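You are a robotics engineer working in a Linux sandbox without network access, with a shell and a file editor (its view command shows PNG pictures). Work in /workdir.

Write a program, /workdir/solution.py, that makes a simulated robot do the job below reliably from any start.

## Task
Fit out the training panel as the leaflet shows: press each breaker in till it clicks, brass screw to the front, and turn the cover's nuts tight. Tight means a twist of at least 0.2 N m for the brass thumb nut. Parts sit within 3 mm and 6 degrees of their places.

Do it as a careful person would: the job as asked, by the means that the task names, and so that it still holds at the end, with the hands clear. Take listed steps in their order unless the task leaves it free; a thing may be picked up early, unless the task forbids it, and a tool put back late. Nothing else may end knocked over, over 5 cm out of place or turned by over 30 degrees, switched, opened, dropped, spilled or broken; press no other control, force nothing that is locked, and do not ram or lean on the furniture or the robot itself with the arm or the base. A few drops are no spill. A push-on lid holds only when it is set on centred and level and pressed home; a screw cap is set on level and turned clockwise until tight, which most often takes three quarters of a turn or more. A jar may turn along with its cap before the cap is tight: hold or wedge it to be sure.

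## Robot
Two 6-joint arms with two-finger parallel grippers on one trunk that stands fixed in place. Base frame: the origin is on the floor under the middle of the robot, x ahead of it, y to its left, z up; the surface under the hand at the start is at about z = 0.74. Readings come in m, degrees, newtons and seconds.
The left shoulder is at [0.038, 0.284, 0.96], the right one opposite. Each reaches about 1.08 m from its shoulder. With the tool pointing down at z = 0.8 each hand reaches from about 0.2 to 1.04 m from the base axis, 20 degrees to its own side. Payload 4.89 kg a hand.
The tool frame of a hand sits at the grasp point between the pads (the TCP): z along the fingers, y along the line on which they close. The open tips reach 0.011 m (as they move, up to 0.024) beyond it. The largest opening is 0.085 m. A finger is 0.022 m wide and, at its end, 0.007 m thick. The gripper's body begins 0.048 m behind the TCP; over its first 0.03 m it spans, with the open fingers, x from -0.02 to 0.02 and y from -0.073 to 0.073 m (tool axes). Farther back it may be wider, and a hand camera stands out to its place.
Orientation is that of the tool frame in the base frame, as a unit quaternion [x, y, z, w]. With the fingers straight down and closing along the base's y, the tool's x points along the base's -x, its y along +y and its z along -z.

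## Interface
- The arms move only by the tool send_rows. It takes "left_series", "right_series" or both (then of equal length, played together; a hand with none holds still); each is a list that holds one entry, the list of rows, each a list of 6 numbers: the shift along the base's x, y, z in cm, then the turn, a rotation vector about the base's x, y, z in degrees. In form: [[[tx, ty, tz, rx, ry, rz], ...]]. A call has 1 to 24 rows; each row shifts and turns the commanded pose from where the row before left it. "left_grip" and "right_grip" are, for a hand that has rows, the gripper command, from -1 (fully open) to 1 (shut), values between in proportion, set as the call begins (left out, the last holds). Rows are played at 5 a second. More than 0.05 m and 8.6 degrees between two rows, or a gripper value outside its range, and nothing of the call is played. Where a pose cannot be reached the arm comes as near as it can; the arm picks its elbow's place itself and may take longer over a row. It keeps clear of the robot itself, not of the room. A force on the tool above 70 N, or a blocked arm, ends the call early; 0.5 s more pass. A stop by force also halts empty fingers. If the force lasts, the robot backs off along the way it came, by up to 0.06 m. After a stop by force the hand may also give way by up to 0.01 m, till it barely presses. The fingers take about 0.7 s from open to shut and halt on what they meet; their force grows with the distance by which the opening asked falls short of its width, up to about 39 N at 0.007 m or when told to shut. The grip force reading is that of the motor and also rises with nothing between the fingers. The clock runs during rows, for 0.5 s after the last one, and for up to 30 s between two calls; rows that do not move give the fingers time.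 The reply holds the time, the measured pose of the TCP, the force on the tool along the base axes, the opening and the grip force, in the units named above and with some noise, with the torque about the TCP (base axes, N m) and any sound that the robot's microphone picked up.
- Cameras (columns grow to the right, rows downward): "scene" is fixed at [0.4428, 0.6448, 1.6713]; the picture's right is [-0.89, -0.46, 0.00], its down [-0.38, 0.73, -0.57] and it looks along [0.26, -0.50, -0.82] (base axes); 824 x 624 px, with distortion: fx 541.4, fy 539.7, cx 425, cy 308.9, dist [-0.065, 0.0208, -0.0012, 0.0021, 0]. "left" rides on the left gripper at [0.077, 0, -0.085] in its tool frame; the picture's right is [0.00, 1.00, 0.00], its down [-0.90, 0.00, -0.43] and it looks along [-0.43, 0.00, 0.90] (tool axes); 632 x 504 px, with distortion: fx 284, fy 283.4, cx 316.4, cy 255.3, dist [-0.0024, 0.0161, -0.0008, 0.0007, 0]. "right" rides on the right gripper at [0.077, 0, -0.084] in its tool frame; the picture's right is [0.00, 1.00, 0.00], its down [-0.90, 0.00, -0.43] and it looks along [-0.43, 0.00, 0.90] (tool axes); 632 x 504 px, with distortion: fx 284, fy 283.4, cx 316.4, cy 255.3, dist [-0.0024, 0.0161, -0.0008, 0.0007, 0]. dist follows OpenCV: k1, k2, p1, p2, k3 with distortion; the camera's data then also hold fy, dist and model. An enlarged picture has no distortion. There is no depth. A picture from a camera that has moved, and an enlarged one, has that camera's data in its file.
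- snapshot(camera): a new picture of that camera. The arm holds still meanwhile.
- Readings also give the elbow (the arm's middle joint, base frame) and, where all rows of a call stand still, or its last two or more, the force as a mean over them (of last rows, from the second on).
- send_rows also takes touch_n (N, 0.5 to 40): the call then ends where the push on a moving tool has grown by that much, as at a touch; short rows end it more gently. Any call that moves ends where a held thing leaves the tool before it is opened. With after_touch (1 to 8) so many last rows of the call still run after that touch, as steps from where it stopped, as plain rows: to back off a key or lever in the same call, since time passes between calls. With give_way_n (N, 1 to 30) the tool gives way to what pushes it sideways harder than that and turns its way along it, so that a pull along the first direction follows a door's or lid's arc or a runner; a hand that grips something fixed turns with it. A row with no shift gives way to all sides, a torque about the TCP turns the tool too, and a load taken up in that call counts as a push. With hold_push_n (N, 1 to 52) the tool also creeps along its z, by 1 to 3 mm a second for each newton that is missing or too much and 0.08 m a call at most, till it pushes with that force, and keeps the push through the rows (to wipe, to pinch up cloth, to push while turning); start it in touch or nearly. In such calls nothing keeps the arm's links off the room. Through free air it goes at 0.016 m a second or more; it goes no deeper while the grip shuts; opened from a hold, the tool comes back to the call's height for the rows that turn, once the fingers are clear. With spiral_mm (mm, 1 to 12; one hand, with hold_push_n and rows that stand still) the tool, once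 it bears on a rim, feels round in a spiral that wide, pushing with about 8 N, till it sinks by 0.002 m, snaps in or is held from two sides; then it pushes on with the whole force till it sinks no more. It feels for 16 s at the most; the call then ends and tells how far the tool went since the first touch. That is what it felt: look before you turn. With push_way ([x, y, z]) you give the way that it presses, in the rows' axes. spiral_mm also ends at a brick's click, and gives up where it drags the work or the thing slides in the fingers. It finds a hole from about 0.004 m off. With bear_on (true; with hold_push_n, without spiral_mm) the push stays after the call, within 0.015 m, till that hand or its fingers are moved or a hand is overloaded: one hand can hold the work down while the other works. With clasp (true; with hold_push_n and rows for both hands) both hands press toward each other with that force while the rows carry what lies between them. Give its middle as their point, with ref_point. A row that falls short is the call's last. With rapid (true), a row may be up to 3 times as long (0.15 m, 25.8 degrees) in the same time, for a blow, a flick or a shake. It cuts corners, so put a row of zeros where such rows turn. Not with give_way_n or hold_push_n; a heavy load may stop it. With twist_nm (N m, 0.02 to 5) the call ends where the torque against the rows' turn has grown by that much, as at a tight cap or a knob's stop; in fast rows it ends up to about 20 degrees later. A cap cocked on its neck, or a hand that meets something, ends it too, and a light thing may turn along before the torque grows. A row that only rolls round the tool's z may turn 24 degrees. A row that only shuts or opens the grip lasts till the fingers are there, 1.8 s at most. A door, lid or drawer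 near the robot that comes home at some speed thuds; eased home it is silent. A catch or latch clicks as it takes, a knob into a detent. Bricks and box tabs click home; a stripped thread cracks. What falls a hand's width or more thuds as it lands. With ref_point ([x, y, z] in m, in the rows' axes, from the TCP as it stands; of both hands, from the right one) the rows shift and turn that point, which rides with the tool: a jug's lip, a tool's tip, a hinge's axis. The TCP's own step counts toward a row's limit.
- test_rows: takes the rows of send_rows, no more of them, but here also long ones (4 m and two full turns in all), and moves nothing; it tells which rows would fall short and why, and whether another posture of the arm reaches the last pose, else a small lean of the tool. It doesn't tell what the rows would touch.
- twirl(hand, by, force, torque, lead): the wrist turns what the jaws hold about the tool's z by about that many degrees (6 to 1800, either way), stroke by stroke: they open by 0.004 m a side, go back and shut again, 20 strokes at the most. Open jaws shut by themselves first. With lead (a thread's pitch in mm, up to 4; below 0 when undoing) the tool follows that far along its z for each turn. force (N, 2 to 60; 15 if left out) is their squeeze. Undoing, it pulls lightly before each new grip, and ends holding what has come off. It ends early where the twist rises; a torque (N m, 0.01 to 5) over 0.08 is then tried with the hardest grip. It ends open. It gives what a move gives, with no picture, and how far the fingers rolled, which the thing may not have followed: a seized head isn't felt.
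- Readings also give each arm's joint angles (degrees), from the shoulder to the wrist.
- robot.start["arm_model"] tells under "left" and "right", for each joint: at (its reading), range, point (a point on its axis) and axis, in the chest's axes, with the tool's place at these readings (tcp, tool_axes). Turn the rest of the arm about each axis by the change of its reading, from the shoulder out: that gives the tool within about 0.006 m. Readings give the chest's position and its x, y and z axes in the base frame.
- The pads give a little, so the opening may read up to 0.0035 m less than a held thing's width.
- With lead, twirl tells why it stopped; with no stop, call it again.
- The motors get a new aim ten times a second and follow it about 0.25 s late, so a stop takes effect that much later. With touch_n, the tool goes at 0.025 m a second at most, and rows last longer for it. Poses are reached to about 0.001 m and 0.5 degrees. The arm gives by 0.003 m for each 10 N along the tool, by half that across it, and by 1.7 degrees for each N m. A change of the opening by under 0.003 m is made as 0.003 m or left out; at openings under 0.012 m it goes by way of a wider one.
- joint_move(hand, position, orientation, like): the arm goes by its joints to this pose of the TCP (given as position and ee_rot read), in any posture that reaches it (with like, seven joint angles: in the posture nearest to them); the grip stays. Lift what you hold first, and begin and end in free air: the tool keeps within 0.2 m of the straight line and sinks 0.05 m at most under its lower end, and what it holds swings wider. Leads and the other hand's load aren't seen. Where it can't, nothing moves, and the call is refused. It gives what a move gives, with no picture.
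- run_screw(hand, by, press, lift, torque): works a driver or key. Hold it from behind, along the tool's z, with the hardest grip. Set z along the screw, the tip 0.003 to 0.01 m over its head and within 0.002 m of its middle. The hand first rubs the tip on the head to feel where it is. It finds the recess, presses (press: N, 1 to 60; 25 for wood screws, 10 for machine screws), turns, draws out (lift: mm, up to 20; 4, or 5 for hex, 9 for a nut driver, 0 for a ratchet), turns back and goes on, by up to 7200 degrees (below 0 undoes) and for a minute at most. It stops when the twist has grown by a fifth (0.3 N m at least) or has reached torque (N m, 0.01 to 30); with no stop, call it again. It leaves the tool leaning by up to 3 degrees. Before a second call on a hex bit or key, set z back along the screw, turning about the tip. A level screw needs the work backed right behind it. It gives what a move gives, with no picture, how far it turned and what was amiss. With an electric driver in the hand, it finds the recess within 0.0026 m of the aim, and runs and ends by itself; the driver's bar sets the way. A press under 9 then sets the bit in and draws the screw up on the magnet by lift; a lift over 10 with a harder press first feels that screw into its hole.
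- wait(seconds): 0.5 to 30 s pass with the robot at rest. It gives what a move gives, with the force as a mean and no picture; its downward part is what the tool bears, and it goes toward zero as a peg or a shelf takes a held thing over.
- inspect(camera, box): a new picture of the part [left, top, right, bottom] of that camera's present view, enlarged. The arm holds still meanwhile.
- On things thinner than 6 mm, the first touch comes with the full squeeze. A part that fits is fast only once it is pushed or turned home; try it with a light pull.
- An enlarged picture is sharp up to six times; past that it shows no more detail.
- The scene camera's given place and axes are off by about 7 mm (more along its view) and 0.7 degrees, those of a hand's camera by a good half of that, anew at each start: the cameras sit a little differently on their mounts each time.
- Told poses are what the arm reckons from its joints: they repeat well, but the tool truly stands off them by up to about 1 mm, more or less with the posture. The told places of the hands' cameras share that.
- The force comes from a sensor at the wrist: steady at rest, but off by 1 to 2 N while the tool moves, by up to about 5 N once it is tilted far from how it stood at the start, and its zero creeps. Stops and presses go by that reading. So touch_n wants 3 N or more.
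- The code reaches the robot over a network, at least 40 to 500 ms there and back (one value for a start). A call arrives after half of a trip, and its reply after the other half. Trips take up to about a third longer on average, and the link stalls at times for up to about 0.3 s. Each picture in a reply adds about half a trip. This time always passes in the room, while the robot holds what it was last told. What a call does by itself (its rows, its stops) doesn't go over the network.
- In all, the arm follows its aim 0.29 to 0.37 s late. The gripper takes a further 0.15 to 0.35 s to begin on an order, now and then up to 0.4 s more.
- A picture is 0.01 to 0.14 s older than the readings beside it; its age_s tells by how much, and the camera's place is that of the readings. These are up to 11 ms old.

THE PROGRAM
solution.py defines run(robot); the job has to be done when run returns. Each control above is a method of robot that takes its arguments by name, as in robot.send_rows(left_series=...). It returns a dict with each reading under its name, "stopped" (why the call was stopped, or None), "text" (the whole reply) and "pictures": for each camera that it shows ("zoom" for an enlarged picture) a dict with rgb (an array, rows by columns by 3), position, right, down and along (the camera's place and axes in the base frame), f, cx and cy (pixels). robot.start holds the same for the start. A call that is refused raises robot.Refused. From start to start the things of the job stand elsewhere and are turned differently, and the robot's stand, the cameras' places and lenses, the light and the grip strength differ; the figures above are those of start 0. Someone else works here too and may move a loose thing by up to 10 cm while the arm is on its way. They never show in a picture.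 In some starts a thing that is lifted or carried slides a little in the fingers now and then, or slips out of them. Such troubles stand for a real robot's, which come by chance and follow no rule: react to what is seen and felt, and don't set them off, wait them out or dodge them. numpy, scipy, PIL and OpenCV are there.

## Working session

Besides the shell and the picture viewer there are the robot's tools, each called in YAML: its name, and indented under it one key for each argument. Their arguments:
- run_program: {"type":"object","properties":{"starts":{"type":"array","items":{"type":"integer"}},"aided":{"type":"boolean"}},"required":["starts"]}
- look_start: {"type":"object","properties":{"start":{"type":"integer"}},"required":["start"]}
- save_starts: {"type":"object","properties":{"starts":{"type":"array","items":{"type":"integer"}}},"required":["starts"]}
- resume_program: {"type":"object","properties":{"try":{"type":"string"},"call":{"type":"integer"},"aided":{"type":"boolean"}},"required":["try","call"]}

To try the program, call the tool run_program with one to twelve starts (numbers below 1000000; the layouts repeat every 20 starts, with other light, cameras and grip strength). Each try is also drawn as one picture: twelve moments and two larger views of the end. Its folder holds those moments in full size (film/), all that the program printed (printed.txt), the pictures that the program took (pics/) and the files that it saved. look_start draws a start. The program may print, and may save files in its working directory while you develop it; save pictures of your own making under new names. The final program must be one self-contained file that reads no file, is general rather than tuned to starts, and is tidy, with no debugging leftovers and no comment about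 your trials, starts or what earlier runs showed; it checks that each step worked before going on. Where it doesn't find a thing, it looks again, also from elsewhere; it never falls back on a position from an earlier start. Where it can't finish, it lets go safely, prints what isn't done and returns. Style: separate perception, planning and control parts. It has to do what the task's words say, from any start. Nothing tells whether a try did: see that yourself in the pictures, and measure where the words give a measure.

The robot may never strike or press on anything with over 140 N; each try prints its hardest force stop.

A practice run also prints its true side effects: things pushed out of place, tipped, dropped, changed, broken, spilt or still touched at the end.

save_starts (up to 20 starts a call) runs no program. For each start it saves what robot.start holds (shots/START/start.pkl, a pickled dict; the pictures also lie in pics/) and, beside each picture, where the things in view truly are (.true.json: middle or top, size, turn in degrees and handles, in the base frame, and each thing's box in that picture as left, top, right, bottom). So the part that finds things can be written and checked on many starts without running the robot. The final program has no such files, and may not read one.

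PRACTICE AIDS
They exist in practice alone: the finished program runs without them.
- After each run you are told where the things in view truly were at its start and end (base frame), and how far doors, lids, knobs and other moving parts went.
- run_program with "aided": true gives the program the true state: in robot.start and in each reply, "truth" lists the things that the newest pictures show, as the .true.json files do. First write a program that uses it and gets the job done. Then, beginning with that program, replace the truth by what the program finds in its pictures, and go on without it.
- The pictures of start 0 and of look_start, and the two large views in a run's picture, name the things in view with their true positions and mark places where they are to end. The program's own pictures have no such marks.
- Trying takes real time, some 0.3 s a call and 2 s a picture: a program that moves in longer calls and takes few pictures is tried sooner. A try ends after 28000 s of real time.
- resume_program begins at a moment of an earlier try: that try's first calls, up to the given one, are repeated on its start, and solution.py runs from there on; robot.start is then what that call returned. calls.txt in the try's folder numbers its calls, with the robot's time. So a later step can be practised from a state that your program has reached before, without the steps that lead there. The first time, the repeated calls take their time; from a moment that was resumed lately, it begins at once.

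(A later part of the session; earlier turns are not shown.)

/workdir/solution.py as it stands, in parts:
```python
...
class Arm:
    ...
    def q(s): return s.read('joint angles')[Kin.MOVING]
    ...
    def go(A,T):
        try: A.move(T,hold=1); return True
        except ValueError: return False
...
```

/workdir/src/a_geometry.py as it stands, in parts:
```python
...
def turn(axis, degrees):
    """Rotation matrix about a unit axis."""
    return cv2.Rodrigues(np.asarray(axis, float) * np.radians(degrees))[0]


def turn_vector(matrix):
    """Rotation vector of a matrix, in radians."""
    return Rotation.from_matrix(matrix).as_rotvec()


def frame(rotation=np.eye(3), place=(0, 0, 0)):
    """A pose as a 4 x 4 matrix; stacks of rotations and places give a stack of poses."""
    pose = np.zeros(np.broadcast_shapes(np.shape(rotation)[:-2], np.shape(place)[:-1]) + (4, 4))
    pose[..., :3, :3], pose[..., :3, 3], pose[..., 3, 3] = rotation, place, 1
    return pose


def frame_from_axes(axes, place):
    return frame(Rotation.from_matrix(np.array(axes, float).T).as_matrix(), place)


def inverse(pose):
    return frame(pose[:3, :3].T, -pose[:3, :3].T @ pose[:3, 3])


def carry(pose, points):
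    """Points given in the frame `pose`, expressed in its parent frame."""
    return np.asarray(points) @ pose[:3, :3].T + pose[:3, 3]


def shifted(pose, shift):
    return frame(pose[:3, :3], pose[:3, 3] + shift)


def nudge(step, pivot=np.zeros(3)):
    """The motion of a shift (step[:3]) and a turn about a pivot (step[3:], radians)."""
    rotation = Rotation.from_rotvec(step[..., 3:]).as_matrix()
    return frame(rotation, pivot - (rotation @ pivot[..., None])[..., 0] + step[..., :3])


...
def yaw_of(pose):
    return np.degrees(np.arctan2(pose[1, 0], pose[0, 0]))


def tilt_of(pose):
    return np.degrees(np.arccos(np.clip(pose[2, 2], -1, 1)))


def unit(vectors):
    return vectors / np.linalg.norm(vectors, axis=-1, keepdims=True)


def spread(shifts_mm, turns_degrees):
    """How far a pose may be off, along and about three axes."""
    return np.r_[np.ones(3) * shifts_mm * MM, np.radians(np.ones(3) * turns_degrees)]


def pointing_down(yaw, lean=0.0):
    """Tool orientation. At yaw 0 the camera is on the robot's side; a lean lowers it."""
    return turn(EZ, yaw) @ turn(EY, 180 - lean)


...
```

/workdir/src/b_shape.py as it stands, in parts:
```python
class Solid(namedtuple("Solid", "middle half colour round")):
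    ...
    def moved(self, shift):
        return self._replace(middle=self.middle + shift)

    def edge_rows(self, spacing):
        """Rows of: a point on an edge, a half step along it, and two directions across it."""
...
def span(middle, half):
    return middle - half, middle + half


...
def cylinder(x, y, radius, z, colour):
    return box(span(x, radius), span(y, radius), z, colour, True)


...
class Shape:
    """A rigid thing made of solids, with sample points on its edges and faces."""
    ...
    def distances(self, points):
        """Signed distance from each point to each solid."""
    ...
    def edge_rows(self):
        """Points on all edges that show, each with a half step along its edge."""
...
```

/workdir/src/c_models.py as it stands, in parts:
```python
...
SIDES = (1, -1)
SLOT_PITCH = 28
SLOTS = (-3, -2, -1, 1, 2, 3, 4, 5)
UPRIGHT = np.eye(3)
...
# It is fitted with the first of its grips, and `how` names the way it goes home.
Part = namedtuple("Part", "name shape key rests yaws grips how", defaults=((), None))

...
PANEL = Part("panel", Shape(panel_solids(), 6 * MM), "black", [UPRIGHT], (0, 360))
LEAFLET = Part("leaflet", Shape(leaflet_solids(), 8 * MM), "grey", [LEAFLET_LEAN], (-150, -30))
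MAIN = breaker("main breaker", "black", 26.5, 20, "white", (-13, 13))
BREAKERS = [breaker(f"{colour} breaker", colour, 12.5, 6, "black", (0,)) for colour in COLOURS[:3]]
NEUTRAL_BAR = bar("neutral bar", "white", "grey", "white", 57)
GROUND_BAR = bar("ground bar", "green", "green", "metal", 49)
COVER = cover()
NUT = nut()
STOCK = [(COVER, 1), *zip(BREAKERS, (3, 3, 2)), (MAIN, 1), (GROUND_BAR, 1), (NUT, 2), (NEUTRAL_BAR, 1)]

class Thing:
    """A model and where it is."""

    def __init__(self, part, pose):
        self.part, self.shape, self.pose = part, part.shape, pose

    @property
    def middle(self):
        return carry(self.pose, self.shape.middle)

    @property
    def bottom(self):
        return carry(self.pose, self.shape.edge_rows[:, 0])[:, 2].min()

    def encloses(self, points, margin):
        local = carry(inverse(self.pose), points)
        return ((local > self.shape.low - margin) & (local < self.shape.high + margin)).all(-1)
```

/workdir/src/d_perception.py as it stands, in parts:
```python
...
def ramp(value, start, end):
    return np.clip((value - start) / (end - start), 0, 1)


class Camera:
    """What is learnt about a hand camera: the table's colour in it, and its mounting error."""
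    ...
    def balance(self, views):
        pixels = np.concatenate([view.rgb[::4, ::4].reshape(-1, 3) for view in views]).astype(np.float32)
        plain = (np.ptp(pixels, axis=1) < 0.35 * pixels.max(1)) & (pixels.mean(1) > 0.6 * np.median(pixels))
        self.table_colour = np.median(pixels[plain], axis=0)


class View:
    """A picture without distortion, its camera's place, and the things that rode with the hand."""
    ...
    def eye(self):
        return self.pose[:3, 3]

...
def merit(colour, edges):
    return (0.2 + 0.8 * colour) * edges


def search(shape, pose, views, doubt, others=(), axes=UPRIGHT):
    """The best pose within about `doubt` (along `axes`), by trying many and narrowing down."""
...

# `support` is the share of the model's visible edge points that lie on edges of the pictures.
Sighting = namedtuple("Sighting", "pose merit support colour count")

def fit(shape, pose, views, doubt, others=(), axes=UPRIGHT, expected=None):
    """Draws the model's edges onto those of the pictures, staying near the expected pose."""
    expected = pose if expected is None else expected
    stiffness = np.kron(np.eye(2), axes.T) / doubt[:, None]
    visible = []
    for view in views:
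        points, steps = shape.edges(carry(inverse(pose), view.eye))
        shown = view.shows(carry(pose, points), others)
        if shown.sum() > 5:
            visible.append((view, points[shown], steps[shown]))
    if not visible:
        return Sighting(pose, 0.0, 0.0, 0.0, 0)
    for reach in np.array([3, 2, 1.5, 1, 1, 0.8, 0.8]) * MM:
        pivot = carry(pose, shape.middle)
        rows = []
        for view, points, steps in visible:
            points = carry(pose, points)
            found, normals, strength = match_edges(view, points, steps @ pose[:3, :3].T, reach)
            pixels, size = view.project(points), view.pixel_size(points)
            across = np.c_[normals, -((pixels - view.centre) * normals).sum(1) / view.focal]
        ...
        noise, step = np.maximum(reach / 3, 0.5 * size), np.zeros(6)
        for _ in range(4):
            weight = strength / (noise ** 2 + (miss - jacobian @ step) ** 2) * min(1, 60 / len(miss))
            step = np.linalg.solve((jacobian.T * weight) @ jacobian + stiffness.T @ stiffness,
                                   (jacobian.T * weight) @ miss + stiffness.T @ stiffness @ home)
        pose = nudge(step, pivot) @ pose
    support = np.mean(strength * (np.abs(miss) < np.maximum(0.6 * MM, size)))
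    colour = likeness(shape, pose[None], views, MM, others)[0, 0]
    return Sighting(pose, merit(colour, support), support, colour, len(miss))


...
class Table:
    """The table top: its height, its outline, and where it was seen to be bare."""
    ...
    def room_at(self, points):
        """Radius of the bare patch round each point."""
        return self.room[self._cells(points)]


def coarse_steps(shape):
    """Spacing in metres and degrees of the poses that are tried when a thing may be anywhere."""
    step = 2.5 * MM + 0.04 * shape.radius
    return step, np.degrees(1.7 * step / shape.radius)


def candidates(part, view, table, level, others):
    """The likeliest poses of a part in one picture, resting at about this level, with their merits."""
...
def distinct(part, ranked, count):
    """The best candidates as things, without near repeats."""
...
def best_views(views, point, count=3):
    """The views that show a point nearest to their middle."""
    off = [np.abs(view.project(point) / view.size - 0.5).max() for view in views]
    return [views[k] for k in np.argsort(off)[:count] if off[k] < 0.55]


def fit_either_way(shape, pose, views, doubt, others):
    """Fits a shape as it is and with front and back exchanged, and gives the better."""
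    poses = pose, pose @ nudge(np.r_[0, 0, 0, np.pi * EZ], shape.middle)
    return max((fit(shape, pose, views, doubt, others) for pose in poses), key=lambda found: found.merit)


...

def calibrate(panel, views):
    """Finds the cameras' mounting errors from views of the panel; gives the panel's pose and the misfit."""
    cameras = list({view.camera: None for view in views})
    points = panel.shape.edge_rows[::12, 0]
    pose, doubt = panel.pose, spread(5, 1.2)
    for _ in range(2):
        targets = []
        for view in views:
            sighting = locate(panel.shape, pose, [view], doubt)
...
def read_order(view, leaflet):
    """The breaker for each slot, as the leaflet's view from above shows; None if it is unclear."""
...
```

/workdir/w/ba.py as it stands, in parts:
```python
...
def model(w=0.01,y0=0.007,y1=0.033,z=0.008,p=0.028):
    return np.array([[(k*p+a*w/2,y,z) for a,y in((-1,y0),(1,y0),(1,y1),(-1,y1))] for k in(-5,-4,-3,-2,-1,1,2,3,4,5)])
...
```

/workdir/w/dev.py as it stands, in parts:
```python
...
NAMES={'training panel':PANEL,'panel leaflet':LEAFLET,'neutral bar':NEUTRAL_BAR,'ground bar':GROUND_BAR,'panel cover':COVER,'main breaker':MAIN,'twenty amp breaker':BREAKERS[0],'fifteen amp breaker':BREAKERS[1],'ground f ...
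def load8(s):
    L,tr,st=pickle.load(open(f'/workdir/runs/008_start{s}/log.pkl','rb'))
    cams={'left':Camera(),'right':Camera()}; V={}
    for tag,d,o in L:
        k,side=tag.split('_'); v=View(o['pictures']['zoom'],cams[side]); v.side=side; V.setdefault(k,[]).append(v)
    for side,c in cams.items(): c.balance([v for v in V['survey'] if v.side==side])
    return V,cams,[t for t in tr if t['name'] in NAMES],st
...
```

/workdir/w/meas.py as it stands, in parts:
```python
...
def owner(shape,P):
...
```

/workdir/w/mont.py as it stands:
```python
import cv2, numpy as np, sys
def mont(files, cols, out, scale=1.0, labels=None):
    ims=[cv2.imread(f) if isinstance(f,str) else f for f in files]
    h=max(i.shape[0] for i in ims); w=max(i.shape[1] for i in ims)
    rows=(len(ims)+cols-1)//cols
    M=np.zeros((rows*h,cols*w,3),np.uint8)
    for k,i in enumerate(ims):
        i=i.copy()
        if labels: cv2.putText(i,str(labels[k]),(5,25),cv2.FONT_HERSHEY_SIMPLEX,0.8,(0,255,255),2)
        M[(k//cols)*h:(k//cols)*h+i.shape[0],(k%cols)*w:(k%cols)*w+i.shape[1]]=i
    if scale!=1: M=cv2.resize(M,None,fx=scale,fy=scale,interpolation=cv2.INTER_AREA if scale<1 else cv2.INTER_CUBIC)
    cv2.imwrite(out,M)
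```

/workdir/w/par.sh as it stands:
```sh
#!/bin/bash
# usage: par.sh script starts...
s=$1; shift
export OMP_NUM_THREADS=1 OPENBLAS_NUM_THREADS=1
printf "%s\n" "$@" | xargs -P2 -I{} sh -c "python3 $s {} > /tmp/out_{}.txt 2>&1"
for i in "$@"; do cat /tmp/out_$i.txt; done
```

```bash
cd /workdir && python3 - <<'E'
p='src/c_models.py'; s=open(p).read()
a=s.index('class Thing:')
s=s[:a]+'''def fingertip(opening):
    """How far the finger tips reach beyond the TCP at this opening (both in mm)."""
    return np.sqrt(57.5 ** 2 - (opening / 2 - 5.7) ** 2) - 33.3


@lru_cache(maxsize=None)
def hand(opening):
    """Fingers, gripper body and wrist in the tool frame, for an opening in mm."""
    half, tip = opening / 2, fingertip(opening)
    solids = [box(span(0, 20), span(0, max(half + 31, 60)), (-78, -48), "black"),
              cylinder(0, 0, 43, (-180, -78), "black")]
    for side in SIDES:
        for x, y, z in ((11, 7.5, (tip - 38, tip)), (8, 13, (tip - 38, tip - 7)),
                        (14, 22, (tip - 46, tip - 36)), (20, 31, (-48, tip - 42))):
            solids.append(box(span(0, x), (side * half, side * (half + y)), z, "black"))
    return Part("hand", Shape(solids), None, [], ())


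CAMERA_HOUSING = Part("camera", Shape([box((40, 105), span(0, 25), (-120, -68), "black")], 8 * MM), None, [], ())


class Thing:
    """A model and where it is."""

    def __init__(self, part, pose):
        self.part, self.shape, self.pose = part, part.shape, pose

    @property
    def middle(self):
        return carry(self.pose, self.shape.middle)

    @property
    def bottom(self):
        return carry(self.pose, self.shape.edge_rows[:, 0])[:, 2].min()

    def encloses(self, points, margin):
        local = carry(inverse(self.pose), points)
        return ((local > self.shape.low - margin) & (local < self.shape.high + margin)).all(-1)

    def distance_to(self, points, enough):
        """Least distance to the points, negative inside, and at most `enough`."""
        near = points[self.encloses(points, enough)]
        return self.shape.distances(carry(inverse(self.pose), near)).min(initial=enough) if len(near) else enough

    def clearance(self, others, enough):
        """Least distance to the other things, negative where they overlap, and at most `enough`."""
        for other in others:
            if np.linalg.norm(self.middle - other.middle) < self.shape.radius + other.shape.radius + enough:
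                for a, b in ((self, other), (other, self)):
                    enough = min(enough, a.distance_to(carry(b.pose, b.shape.edge_rows[:, 0]), max(enough, 0)))
        return enough


# A place on the panel (m, in its frame) and the part that belongs there.
Seat = namedtuple("Seat", "part place")


def job_steps(order):
    """The leaflet's steps, each a list of seats that may be filled in any order."""
    def seat(part, *place):
        return Seat(part, tuple(MM * np.array(place)))

    breakers = [seat(part, SLOT_PITCH * k, 0, 9.5) for part, k in zip(order, SLOTS)]
    return [[seat(NEUTRAL_BAR, -82, 62, 8), seat(GROUND_BAR, 82, -62, 8)], [seat(MAIN, -126, 0, 9.5)],
            breakers[:3], breakers[3:], [seat(COVER, 0, 0, 55.2)], [seat(NUT, 0, 62 * side, 58.2) for side in SIDES]]


def fitted_panel(seats):
    """The panel with these seats filled."""
    solids = [solid.moved(seat.place) for seat in seats for solid in seat.part.shape.solids]
    return PANEL._replace(shape=Shape(PANEL.shape.solids + solids, PANEL.shape.spacing))


'''
s=s.replace('"name shape key rests yaws grips how", defaults=((), None))','"name shape key rests yaws grips how", defaults=((), None))')
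open(p,'w').write(s)

p='src/d_perception.py'; s=open(p).read()
s=s.replace('''# `support` is the share of the model's visible edge points that lie on edges of the pictures.
Sighting = namedtuple("Sighting", "pose merit support colour count")''','''# `merit` (0 to 1) tells how well model and pictures agree, `share` how much of the model they show.
Sighting = namedtuple("Sighting", "pose merit share")''')
s=s.replace('''    visible = []
    for view in views:''','''    visible, share = [], 0.0
    for view in views:''')
s=s.replace('''            visible.append((view, points[shown], steps[shown]))
''','''            visible.append((view, points[shown], steps[shown]))
            share = max(share, shown.mean())
''').replace("Sighting(pose, 0.0, 0.0, 0.0, 0)","Sighting(pose, 0.0, 0.0)").replace("Sighting(pose, merit(colour, support), support, colour, len(miss))","Sighting(pose, merit(colour, support), share)")
a=s.index('def fit_either_way'); b=s.index('def calibrate')
s=s[:a]+'''def measure_loose(thing, views, doubt, others):
    """Measures a loose thing: which end is its front, and whether it lies flat."""
    shape = thing.shape
    found = locate(shape, thing.pose, views, doubt, others)
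    if thing.part.how == "press":
        reverse = found.pose @ nudge(np.r_[0, 0, 0, np.pi * EZ], shape.middle)
        found = max(found, fit(shape, reverse, views, doubt, others), key=lambda sighting: sighting.merit)
    up = max((rest[2] for rest in thing.part.rests), key=lambda up: up @ found.pose[2, :3])
    levelling = np.cross(found.pose[:3, :3] @ up, EZ)
    flat = nudge(np.r_[0, 0, 0, levelling], carry(found.pose, shape.middle)) @ found.pose
    flat = fit(shape, flat, views, doubt * (1, 1, 1, 0.01, 0.01, 1), others)
    return flat if flat.merit > found.merit - 0.04 else found


def detect(part, count, views, table, level, others):
    """Up to `count` things of one kind that lie apart from the other things, each with its merit."""
    shape, others, found, measured = part.shape, list(others), [], []
    step, angle = coarse_steps(shape)
    doubt = spread([0.6 * step / MM, 0.6 * step / MM, 4], np.array([0.3, 0.3, 0.5]) * angle)
    waiting = distinct(part, [c for view in views for c in candidates(part, view, table, level, others)], 80)
    while len(found) < count and (waiting or measured):
        for thing in waiting[:8 - len(measured) // 2]:
            near = best_views(views, thing.middle)
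            sighting = fit(shape, search(shape, thing.pose, near, doubt, others), near, doubt, others)
            measured.append((Thing(part, sighting.pose), sighting.merit * min(1, sighting.share / 0.65)))
            waiting.remove(thing)
        measured = [(thing, worth) for thing, worth in measured if thing.clearance(others, 0) > -4 * MM]
        if measured:
            thing, worth = max(measured, key=lambda pair: pair[1])
            thing.pose = measure_loose(thing, best_views(views, thing.middle), doubt / 2, others).pose
            found.append((thing, worth))
            others.append(thing)
            waiting = [other for other in waiting if not thing.encloses(other.middle, 8 * MM)]
            measured = [pair for pair in measured if not thing.encloses(pair[0].middle, 8 * MM)]
    return found


'''+s[b:]
open(p,'w').write(s)
E
cat > src/e_planning.py <<'E'
# =============================================================================
# Planning
# =============================================================================

CRUISE = 0.10           # m over the table for the lowest point of a travelling hand and its load
HOVER = 0.085           # m that the hand stands back from a grasp to look at it
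STEEPEST_LEAN = 52      # degrees from straight down


class Kinematics:
    """One arm's joints, from the model that the robot gives."""

    JOINTS = [0, 1, 3, 4, 5, 6]
    COMFORT = np.array([[-150, -85, 14, -55, 30, -168], [150, 100, 155, 260, 150, 168]])

    def __init__(self, model, chest):
        self.home = np.array(model["at"])[self.JOINTS]
        self.points = carry(chest, np.array(model["point"])[self.JOINTS])
        self.axes = unit(np.array(model["axis"])[self.JOINTS] @ chest[:3, :3].T)
        self.tool = chest @ frame_from_axes(model["tool_axes"], model["tcp"])

    def forward(self, joints):
        """The tool's pose, and a point and the direction of each joint's axis."""
        rotation, shift, points, axes = np.eye(3), np.zeros(3), [], []
        for point, axis, change in zip(self.points, self.axes, joints - self.home):
            points.append(rotation @ point + shift)
            axes.append(rotation @ axis)
            rotation = rotation @ turn(axis, change)
            shift = points[-1] - rotation @ point
        return frame(rotation, shift) @ self.tool, np.array(points), np.array(axes)

    def solve(self, goal, seed=None, slack=0):
        """Joint angles for a tool pose, or None if it is not within comfortable reach."""
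        joints = np.array(self.home if seed is None else seed)
        for _ in range(25):
            tool, points, axes = self.forward(joints)
            error = np.r_[goal[:3, 3] - tool[:3, 3], np.cross(tool[:3, 2], goal[:3, 2])]
            if np.abs(error).max() < 1e-4:
                roll = np.degrees(turn_vector(goal[:3, :3] @ tool[:3, :3].T) @ axes[5])
                joints[5] = (joints[5] + roll + 180) % 360 - 180
                inside = (joints > self.COMFORT[0] - slack) & (joints < self.COMFORT[1] + slack)
                return joints if inside.all() else None
            swing = axes - np.outer(axes @ tool[:3, 2], tool[:3, 2])
            jacobian = np.c_[np.cross(axes, tool[:3, 3] - points), swing][:5]
            change = np.degrees(np.linalg.solve(jacobian @ jacobian.T + 1e-5 * np.eye(5), jacobian @ error))
            joints[:5] += change * min(1, 20 / np.abs(change).max())
        return None

    def link_points(self, joints):
        """Points along the forearm and wrist."""
        tool, points, _ = self.forward(joints)
        chain = np.r_[points[2:5], [carry(tool, (0, 0, -0.242)), carry(tool, (0, 0, -0.18))]]
        return np.linspace(chain[:-1], chain[1:], 6).reshape(-1, 3)

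    def path(self, start, goal):
        """Poses and joints along a straight line, turning as the joints do; None if out of reach."""
        first, last = self.solve(start, slack=10), self.solve(goal, slack=5)
        if first is None or last is None:
            return None
        turns = [self.forward(joints)[0] for joints in np.linspace(first, last, 9)]
        swing = 8 * max(gap(a, b)[1] for a, b in zip(turns, turns[1:]))
        count = int(max(gap(start, goal)[0] / 0.04, swing / 7.5)) + 1
        path, joints = [], first
        for share in np.arange(1, count + 1) / count:
            pose = self.forward(first + share * (last - first))[0]
            pose[:3, 3] = start[:3, 3] + share * (goal[:3, 3] - start[:3, 3])
            joints = self.solve(pose, joints, slack=12)
            if joints is None:
                return None
            path.append((pose, joints))
        return path


def hand_things(tool, opening, load=None):
    """The hand at a tool pose, and the load (a Thing placed in the tool frame) that it holds."""
    carried = [] if load is None else [Thing(load.part, tool @ load.pose)]
    return [Thing(hand(round(opening)), tool)] + carried


def backed_off(tool, distance):
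    return shifted(tool, -distance * tool[:3, 2])


def raised(pose, height):
    return shifted(pose, height * EZ)


def aimed_at(point, distance, yaw, lean=0.0):
    """The tool pose that puts a point into the middle of the camera's view past the fingers."""
    rotation = pointing_down(yaw, lean)
    return frame(rotation, point - rotation @ (np.array([0.077, 0, -0.085]) + distance * unit(EZ - 0.1 * EX)))


class Grasp(namedtuple("Grasp", "grip hold fitting")):
    """`hold` is the tool's pose in the part's frame; a `fitting` grasp can put the part home."""

    @property
    def opening(self):
        return min(self.grip.width + 15, 85)


def symmetries(part):
    return [frame(turn(EZ, yaw)) for yaw in range(0, 360, max(part.yaws[1], 30))]


def grasps(part):
    for grip, angle, side in itertools.product(part.grips, range(-135, 136, 15), SIDES):
        approach = turn(grip.axis, angle) @ -EZ
        tips = EZ * (grip.height + 11 * abs(np.sin(np.radians(angle))))
        hold = frame(np.c_[np.cross(side * grip.axis, approach), side * grip.axis, approach],
                     MM * (tips - fingertip(grip.width) * approach))
        fitting = grip is part.grips[0] and angle == 0
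        if fitting or part.how == "press":
            for symmetry in symmetries(part)[:max(1, len(symmetries(part)) // 2)]:
                yield Grasp(grip, symmetry @ hold, fitting)


# Carry `thing` with this arm and grasp to `target`: its `seat` on the panel, or else a place on the table.
Move = namedtuple("Move", "side thing grasp target seat")


class Scene:
    """What is known to be where."""

    def __init__(self):
        self.table = self.panel = self.leaflet = None
        self.loose, self.filled = [], []

    @property
    def height(self):
        return self.table.height if self.table else TABLE_HEIGHT

    def things(self, without=None):
        return [thing for thing in (self.panel, self.leaflet, *self.loose) if thing and thing is not without]

    def fill(self, seat):
        self.filled.append(seat)
        self.panel = Thing(fitted_panel(self.filled), self.panel.pose)

    def pose_of(self, seat):
        return self.panel.pose @ frame(place=seat.place)


class Planner:
    """Chooses routes and moves that keep clear of everything in the scene."""

    def __init__(self, scene, kinematics):
        self.scene, self.kinematics = scene, kinematics

    def room(self, side, tool, joints, opening, load=None, enough=0.02, without=None):
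        """Least distance between the scene and the arm, hand, camera and load."""
        others = self.scene.things(without)
        links = self.kinematics[side].link_points(joints)
        housing = Thing(CAMERA_HOUSING, tool)
        enough = min(enough, links[:, 2].min() - 0.08 - self.scene.height, housing.bottom - 0.02 - self.scene.height,
                     *(other.distance_to(links, 0.07 + enough) - 0.07 for other in others))
        for thing in hand_things(tool, opening, load) + [housing]:
            enough = thing.clearance(others, enough)
        return enough

    def is_free(self, side, tool, opening, load=None):
        joints = self.kinematics[side].solve(tool)
        return joints is not None and self.room(side, tool, joints, opening, load) >= 0.02

    def route(self, side, start, goal, opening, load):
        """Tool poses that lead up from the start, across, and down to the goal; None if there is no way."""
        kinematics = self.kinematics[side]
        ends = [(pose, kinematics.solve(pose, slack=10)) for pose in (start, goal)]
        if any(joints is None for _, joints in ends):
            return None
        needed = min(0.015, *(self.room(side, pose, joints, opening, load) - 2 * MM for pose, joints in ends))
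        lows = [min(thing.bottom for thing in hand_things(pose, opening, load)) for pose in (start, goal)]
        close = gap(start, goal)[0] < 0.03 and gap(start, goal)[1] < 15
        for extra, detour in itertools.product((0, 0.04, 0.09, 0.15), (0, 0.12, 0.24)):
            rises = [extra + (0 if close else max(0, self.scene.height + CRUISE - low)) for low in lows]
            corners = [start, raised(start, rises[0]), raised(goal, rises[1]), goal]
            if detour:
                corners[2:2] = [shifted(pose, -detour * EX) for pose in corners[1:3]]
            legs = [kinematics.path(a, b) for a, b in zip(corners, corners[1:]) if not np.allclose(a, b)]
            if all(legs) and all(self.room(side, *step, opening, load) >= needed for leg in legs for step in leg):
                return [pose for leg in legs for pose, _ in leg + leg[-1:]]
        return None

    def _rate(self, side, tools, opening, without=None):
        """How good a row of poses is for an arm: 0 if any is out of reach or too tight."""
        least, strain, joints = 8 * MM, 0, None
        for tool in tools:
            joints = self.kinematics[side].solve(tool, joints)
            if joints is None:
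                return 0
            least = self.room(side, tool, joints, opening, enough=least, without=without)
            strain = max(strain, abs(joints[5]) / 120 + 3 * ramp(joints[2], 45, 10) + abs(joints[4] - 90) / 40)
            if least < 1.5 * MM:
                return 0
        return 10 + least / MM - strain

    def rate_pick(self, side, thing, grasp):
        tool = thing.pose @ grasp.hold
        if tilt_of(tool) < 180 - STEEPEST_LEAN or Thing(hand(grasp.grip.width), tool).bottom < thing.bottom + MM:
            return 0
        tools = [backed_off(tool, d) for d in (0, 0.015, 0.035, 0.06, HOVER)]
        tools += [raised(tool, d) for d in (0.02, 0.05, CRUISE)]
        return self._rate(side, tools, grasp.opening, thing)

    def rate_place(self, side, thing, grasp, target):
        tool = target @ grasp.hold
        if tilt_of(tool) < 180 - STEEPEST_LEAN:
            return 0
        tools = [raised(tool, d) for d in (0, 0.04, CRUISE)] + [backed_off(tool, HOVER)]
        return self._rate(side, tools, grasp.opening, thing)

    def direct_moves(self, thing, seat):
        """Rated moves that take a thing straight to its seat."""
        for side, grasp in itertools.product(self.kinematics, grasps(thing.part)):
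            picking = grasp.fitting and self.rate_pick(side, thing, grasp)
            for symmetry in symmetries(thing.part)[::1 + 2 * (thing.part is NUT)] if picking else ():
                target = self.scene.pose_of(seat) @ symmetry
                placing = self.rate_place(side, thing, grasp, target)
                if placing:
                    yield picking + placing, Move(side, thing, grasp, symmetry, seat)

    def free_spots(self, thing, near):
        """A few bare places on the table, the nearest to a point first."""
        table = self.scene.table
        spots = np.array(list(itertools.product(np.arange(0.34, 0.9, 0.02), np.arange(-0.54, 0.55, 0.02),
                                                [table.height])))
        radius = thing.shape.radius + 0.01
        spots = spots[table.room_at(spots) > radius]
        for other in self.scene.things(thing):
            spots = spots[~other.encloses(spots + 0.01 * EZ, radius + 0.01)]
        for _ in range(8):
            if len(spots):
                spot = spots[np.argmin(np.linalg.norm(spots - near, axis=1) - np.minimum(table.room_at(spots), 0.1))]
                spots = spots[np.linalg.norm(spots - spot, axis=1) > 0.09]
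                yield spot

    def relay(self, thing, seat, upright):
        """A move to a bare place on the table: upright and fit for the seat, or else just out of the crowd."""
        picks = [(self.rate_pick(side, thing, grasp), side, grasp)
                 for side, grasp in itertools.product(self.kinematics, grasps(thing.part))]
        picks = sorted((pick for pick in picks if pick[0]), key=lambda pick: -pick[0] + pick[2].grip.width / 20)
        rest = UPRIGHT if upright else max(thing.part.rests, key=lambda rest: rest[2] @ thing.pose[2, :3])
        picks = [pick for pick in picks if (rest @ pick[2].hold[:3, 2])[2] < -np.cos(np.radians(STEEPEST_LEAN))]
        spots = list(self.free_spots(thing, (thing.middle + self.scene.pose_of(seat)[:3, 3]) / 2))
        for (_, side, grasp), spot in itertools.product(picks[:8], spots):
            options = []
            for yaw in range(0, 360, 30):
                rotation = turn(EZ, yaw) @ rest
                lift = np.ptp(thing.shape.corners @ rest[2]) / 2
                target = frame(rotation, spot + lift * EZ - rotation @ thing.shape.middle)
                options.append((self.rate_place(side, thing, grasp, target), target))
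            for placing, target in sorted(options, key=lambda option: -option[0])[:3]:
                if placing and (not upright or any(self.direct_moves(Thing(thing.part, target), seat))):
                    return Move(side, thing, grasp, target, None)
        return None

    def next_move(self, seats):
        """The best move toward filling one of these seats, or None."""
        pairs = [(thing, seat) for seat in seats for thing in self.scene.loose if thing.part is seat.part]
        for seat in seats:
            rated = [move for thing, goal in pairs if goal is seat for move in self.direct_moves(thing, seat)]
            if rated:
                return max(rated, key=lambda move: move[0])[1]
        relays = (self.relay(thing, seat, upright) for upright in (True, False) for thing, seat in pairs)
        return next(filter(None, relays), None)


E
cat > src/f_control.py <<'E'
# =============================================================================
# Control
# =============================================================================

OPEN = 85                       # mm
WIDE_BOX = (316, 150, 188)      # column, row and half width of the part of a picture that is enlarged
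PICK_BOX = (316, 200, 170)
WORK_BOX = (316, 255, 215)
LOW_HOVER = 0.023               # m over its seat, where a part is lined up
TIGHT = 0.3                     # N m
SEEN = 0.4                      # least merit of a sighting that is believed


class Mishap(Exception):
    """A step did not go as planned; looking again and trying again may help."""


class Arm:
    """One arm with its gripper and camera."""

    def __init__(self, robot, readings, side):
        self.robot, self.readings, self.side = robot, readings, side
        self.camera = Camera()
        self.load = None
        self.width = None
        self.sounds = []

    def read(self, name):
        return np.array(self.readings[f"{self.side}_{name}"])

    @property
    def pose(self):
        return frame(Rotation.from_quat(self.read("ee_rot")).as_matrix(), self.read("position"))

    @property
    def opening(self):
        return float(self.read("opening")) / MM

    def call(self, control, **arguments):
        """Calls one of the robot's moving controls and gives its reply."""
        try:
            reply = getattr(self.robot, control)(**arguments)
        except self.robot.Refused as refusal:
            raise Mishap(f"the robot refused a move: {refusal}") from refusal
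        self.readings.update(reply)
        self.sounds.append(str(reply.get("heard", "")))
        if self.load and self.opening < self.width - 5:
            name, self.load = self.load.part.name, None
            raise Mishap(f"the {name} left the fingers")
        return reply

    def send(self, rows, opening=None, **options):
        options[f"{self.side}_series"] = [np.array(rows, float).tolist()]
        if opening is not None:
            options[f"{self.side}_grip"] = float(1 - 2 * opening / OPEN)
        return self.call("send_rows", **options)["stopped"]

    def follow(self, poses, opening=None, **options):
        """Moves through tool poses; gives the reason if it was stopped on the way."""
        poses = [self.pose, *poses]
        rows = [np.r_[(b - a)[:3, 3] * 100, np.degrees(turn_vector(b[:3, :3] @ a[:3, :3].T))]
                for a, b in zip(poses, poses[1:])]
        for first in range(0, len(rows), 24):
            stopped = self.send(rows[first:first + 24], opening, **options)
            if stopped:
                return stopped
        return None

    def glide(self, goal, step, **options):
        """Moves on a straight line in steps of this length."""
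        start = self.pose
        distance, angle = gap(start, goal)
        change = np.r_[(goal - start)[:3, 3], turn_vector(goal[:3, :3] @ start[:3, :3].T)]
        count = int(max(distance / step, angle / 4)) + 1
        shares = np.r_[np.arange(1, count + 1) / count, 1]
        return self.follow(nudge(np.outer(shares, change), start[:3, 3]) @ start, **options)

    def reach(self, goal, step=5 * MM, touch=7):
        """Moves through a gap where nothing should be met, stopping at a touch."""
        for _ in range(2):
            if not self.glide(goal, step, touch_n=touch):
                return
        if gap(self.pose, goal)[0] > 2.5 * MM:
            raise Mishap(f"the {self.side} hand met something on its way")

    def settle(self, goal):
        """Takes up what a move has left over."""
        for _ in range(3):
            miss = (goal - self.pose)[:3, 3]
            if np.linalg.norm(miss[:2]) < 0.3 * MM and abs(miss[2]) < MM and gap(self.pose, goal)[1] < 0.3:
                break
            self.glide(goal, 5 * MM)

    def set_opening(self, opening):
        self.send([np.zeros(6)], opening)

    def release(self, opening):
        self.load = None
        self.set_opening(opening)

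    def look(self, part=WIDE_BOX):
        column, row, half = part
        corners = [column - half, row - 0.797 * half, column + half, row + 0.797 * half]
        picture = self.robot.inspect(camera=self.side, box=[max(0, round(c)) for c in corners])["pictures"]["zoom"]
        return View(picture, self.camera, hand_things(self.pose, self.opening))


class Worker:
    """The steps of the job, each checked by sight, touch or sound."""

    def __init__(self, robot):
        readings = dict(robot.start)
        chest = frame_from_axes(readings["chest axes"], readings["chest position"])
        self.arms = {side: Arm(robot, readings, side) for side in ("left", "right")}
        self.scene = Scene()
        self.planner = Planner(self.scene, {side: Kinematics(readings["arm_model"][side], chest)
                                            for side in self.arms})

    # ---- getting about ----

    def travel(self, arm, goal, opening=None):
        """Moves through free air, the other arm out of the way."""
        for other in self.arms.values():
            if other is not arm:
                self.park(other)
        self._drive(arm, goal, opening)

    def _drive(self, arm, goal, opening):
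        for _ in range(3):
            route = self.planner.route(arm.side, arm.pose, goal, max(arm.opening, opening or 0), arm.load)
            if route is None:
                raise Mishap(f"the {arm.side} arm has no clear way")
            stopped = arm.follow(route or [goal], opening)
            if stopped:
                arm.send([np.zeros(6)] * 3)
            elif gap(arm.pose, goal)[0] < 3 * MM and gap(arm.pose, goal)[1] < 1.5:
                return
        raise Mishap(f"the {arm.side} arm did not get where it should")

    def park(self, arm):
        place = (0.42, 0.52 if arm.side == "left" else -0.52, self.scene.height + 0.32)
        if np.linalg.norm(arm.pose[:3, 3] - place) > 0.02:
            self._drive(arm, frame(pointing_down(0), place), None)

    def look_from(self, arm, tool):
        """A picture from this pose, or None if the arm cannot stand there."""
        if not self.planner.is_free(arm.side, tool, OPEN):
            return None
        self.travel(arm, tool, OPEN)
        return arm.look()

    # ---- getting to know the scene ----

    def survey(self, shift=np.zeros(3)):
        """Pictures of the whole table from above."""
        views = []
        for side, (outer, inner) in (("right", (-0.36, -0.09)), ("left", (0.38, 0.11))):
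            arm = self.arms[side]
            places = [(0.53, outer), (0.78, outer), (0.78, inner), (0.53, inner)]
            tools = [frame(pointing_down(0), np.r_[place, self.scene.height + 0.35] + shift) for place in places]
            taken = list(filter(None, (self.look_from(arm, tool) for tool in tools)))
            if arm.camera.table_colour is None:
                arm.camera.balance(taken)
            views += taken
        return views

    def find_fixtures(self, views):
        """Finds the table, the panel and the leaflet."""
        scene = self.scene
        scene.table = scene.table or Table(views, scene.height)
        found = detect(fitted_panel(scene.filled), 1, views, scene.table, scene.height, [])
        if not found or found[0][1] < 0.3:
            raise Mishap("the panel is not to be seen")
        scene.panel = found[0][0]
        if scene.leaflet is None:
            ahead = aimed_at(np.array([0.95, scene.panel.middle[1], scene.height + 0.13]), 0.56, 0, 48)
            views = list(filter(None, [self.look_from(self.arms["left"], ahead)])) + views
            found = detect(LEAFLET, 1, views, scene.table, scene.height + 4 * MM, [scene.panel])
            if not found or found[0][1] < 0.3:
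                raise Mishap("the leaflet is not to be seen")
            scene.leaflet = found[0][0]

    def calibrate_cameras(self):
        """Looks at the panel from several sides with each hand."""
        panel, views = self.scene.panel, []
        stands = ((0.32, 0, 30), (0.3, 70, 25), (0.24, 120, 0), (0.33, 0, 0), (0.24, -120, 0), (0.3, -70, 25))
        for side in ("left", "right"):
            arm, base = self.arms[side], self.planner.kinematics[side].points[0]
            toward = unit((panel.middle - base) * (1, 1, 0))
            heading = np.degrees(np.arctan2(toward[1], toward[0]))
            for distance, yaw, lean in stands:
                tools = (aimed_at(panel.pose[:3, 3] + 0.015 * EZ - short * toward, distance, heading + yaw, lean)
                         for short in (0, 0.05, 0.1, 0.15))
                views += itertools.islice(filter(None, (self.look_from(arm, tool) for tool in tools)), 1)
        panel.pose, misfit, used = calibrate(panel, views)
        if misfit > 2.5 or used < 0.7 * len(views):
            raise Mishap("the pictures of the panel do not agree")

    def read_leaflet(self):
        leaflet = self.scene.leaflet
        for side, distance, lean in (("left", 0.4, 35), ("right", 0.4, 35), ("left", 0.46, 50), ("right", 0.36, 45)):
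            view = self.look_from(self.arms[side], aimed_at(leaflet.middle, distance, yaw_of(leaflet.pose) + 90, lean))
            found = view and locate(leaflet.shape, leaflet.pose, [view], spread(10, 2))
            if found and found.merit > SEEN:
                leaflet.pose = found.pose
                order = read_order(view, leaflet)
                if order:
                    return order
        self.scene.leaflet = None
        raise Mishap("the leaflet cannot be read")

    def find_loose(self, views):
        """Finds all the parts that are not yet on the panel."""
        scene = self.scene
        scene.loose = []
        for part, count in STOCK:
            count -= sum(seat.part is part for seat in scene.filled)
            level = scene.height + (0.015 if part is COVER else 0.006)
            found = detect(part, count, views, scene.table, level, scene.things()) if count else []
            scene.loose += [thing for thing, worth in found if worth > 0.35]

    # ---- handling ----

    def check_before_pick(self, arm, move):
        """Measures the thing and its neighbours from just over the grasp."""
        thing, view = move.thing, arm.look(PICK_BOX)
        found = measure_loose(thing, [view], spread(4, 3), self.scene.things(thing))
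        if found.merit < SEEN or found.share < 0.3:
            raise Mishap(f"the {thing.part.name} is not where it was")
        thing.pose = found.pose
        for other in self.scene.loose:
            if other is not thing and np.linalg.norm(other.middle - thing.middle) < 0.11:
                found = locate(other.shape, other.pose, [view], spread(3, 2), self.scene.things(other))
                if found.merit > SEEN + 0.1 and found.share > 0.4:
                    other.pose = found.pose

    def pick(self, arm, move):
        """Takes the thing and lifts it; gives False if a close look calls for another plan."""
        thing, grasp = move.thing, move.grasp
        hover = backed_off(thing.pose @ grasp.hold, HOVER)
        self.travel(arm, hover, grasp.opening)
        self.check_before_pick(arm, move)
        tool = thing.pose @ grasp.hold
        if gap(tool, hover)[1] > 20 or not self.planner.rate_pick(arm.side, thing, grasp):
            return False
        arm.glide(backed_off(tool, HOVER - 0.015), 0.01)
        try:
            arm.reach(backed_off(tool, 0.02))
            arm.settle(backed_off(tool, 0.02))
            arm.reach(tool)
            arm.set_opening(0)
            if abs(arm.opening - grasp.grip.width + 1) > 3:
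                raise Mishap(f"the fingers did not close on the {thing.part.name}")
        except Mishap:
            arm.release(grasp.opening)
            arm.glide(backed_off(tool, HOVER), 0.01)
            raise
        arm.load, arm.width = Thing(thing.part, inverse(arm.pose) @ thing.pose), arm.opening
        self.scene.loose.remove(thing)
        arm.glide(raised(arm.pose, self.scene.height + CRUISE - thing.bottom), 0.015)
        return True

    def check_load(self, arm, view):
        """Measures how the part sits in the fingers."""
        tool, load = arm.pose, arm.load
        doubt = spread([3, 0.7, 3], [0.7, 4, 0.7])
        found = locate(load.shape, tool @ load.pose, [view], doubt, axes=tool[:3, :3])
        if found.merit < SEEN + 0.1:
            wider = locate(load.shape, tool @ load.pose, [view], doubt * (3, 1, 3, 1, 4, 1), axes=tool[:3, :3])
            found = max(found, wider, key=lambda sighting: sighting.merit)
        if found.merit < SEEN - 0.1:
            raise Mishap(f"the {load.part.name} is not seen in the fingers")
        load.pose = inverse(tool) @ found.pose

    def check_panel(self, view, doubt, others=()):
        """Measures the panel afresh, if the picture shows enough of it."""
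        panel = self.scene.panel
        found = locate(panel.shape, panel.pose, [view], spread([doubt, doubt, 0.7], [0.03, 0.03, doubt / 4]), others)
        if found.share > 0.03 and found.merit < SEEN - 0.1:
            raise Mishap("the panel is not where it was")
        if found.share > 0.03:
            panel.pose = found.pose

    def set_down(self, arm, target, opening):
        """Stands the load on the table and lets go."""
        self.travel(arm, raised(target @ inverse(arm.load.pose), 0.06))
        self.check_load(arm, arm.look(WORK_BOX))
        tool = target @ inverse(arm.load.pose)
        arm.glide(raised(tool, 0.04), 0.01)
        arm.reach(raised(tool, 0.012))
        arm.glide(raised(tool, -0.012), 2 * MM, touch_n=5)
        self.scene.loose.append(Thing(arm.load.part, arm.pose @ arm.load.pose))
        arm.release(opening)
        arm.glide(backed_off(arm.pose, HOVER), 0.01)

    def seated_tool(self, arm, move):
        """The tool's pose when the load sits in its seat."""
        return self.scene.pose_of(move.seat) @ move.target @ inverse(arm.load.pose)

    def line_up(self, arm, move, doubt):
        """Measures part and panel in one picture, and gives the tool's pose at the seat."""
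        view = arm.look(WORK_BOX)
        self.check_load(arm, view)
        self.check_panel(view, doubt, hand_things(arm.pose, arm.opening, arm.load)[1:])
        return self.seated_tool(arm, move)

    def lower_into_seat(self, arm, move, high):
        """Brings the load down into its seat, or for a nut onto the thread."""
        engaged = (9.5 if move.seat.part is NUT else 3) * MM
        tool = self.line_up(arm, move, 2)
        arm.glide(raised(tool, high), 0.01)
        arm.settle(raised(tool, high))
        arm.reach(raised(tool, LOW_HOVER))
        for attempt in range(4):
            tool = self.line_up(arm, move, 0.7)
            arm.settle(raised(tool, LOW_HOVER))
            for touch in (6, 10):
                arm.glide(raised(tool, -6 * MM), 2 * MM, touch_n=touch)
                if (arm.pose - tool)[2, 3] < engaged:
                    return
            if attempt:
                arm.send([np.zeros(6)] * 3, hold_push_n=8, spiral_mm=3)
                if (arm.pose - tool)[2, 3] < engaged:
                    return
            arm.glide(raised(tool, LOW_HOVER), 5 * MM)
        raise Mishap(f"the {move.seat.part.name} does not go into its place")

    @staticmethod
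    def press_home(arm):
        for force in (26, 38, 50):
            arm.glide(raised(arm.pose, -force * 0.7 * MM - 6 * MM), 1.6 * MM, touch_n=min(force, 40))
            if any("snap" in sound or "click" in sound for sound in arm.sounds):
                return
        raise Mishap("the breaker does not click")

    @staticmethod
    def screw_home(arm):
        arm.load = None
        for _ in range(7):
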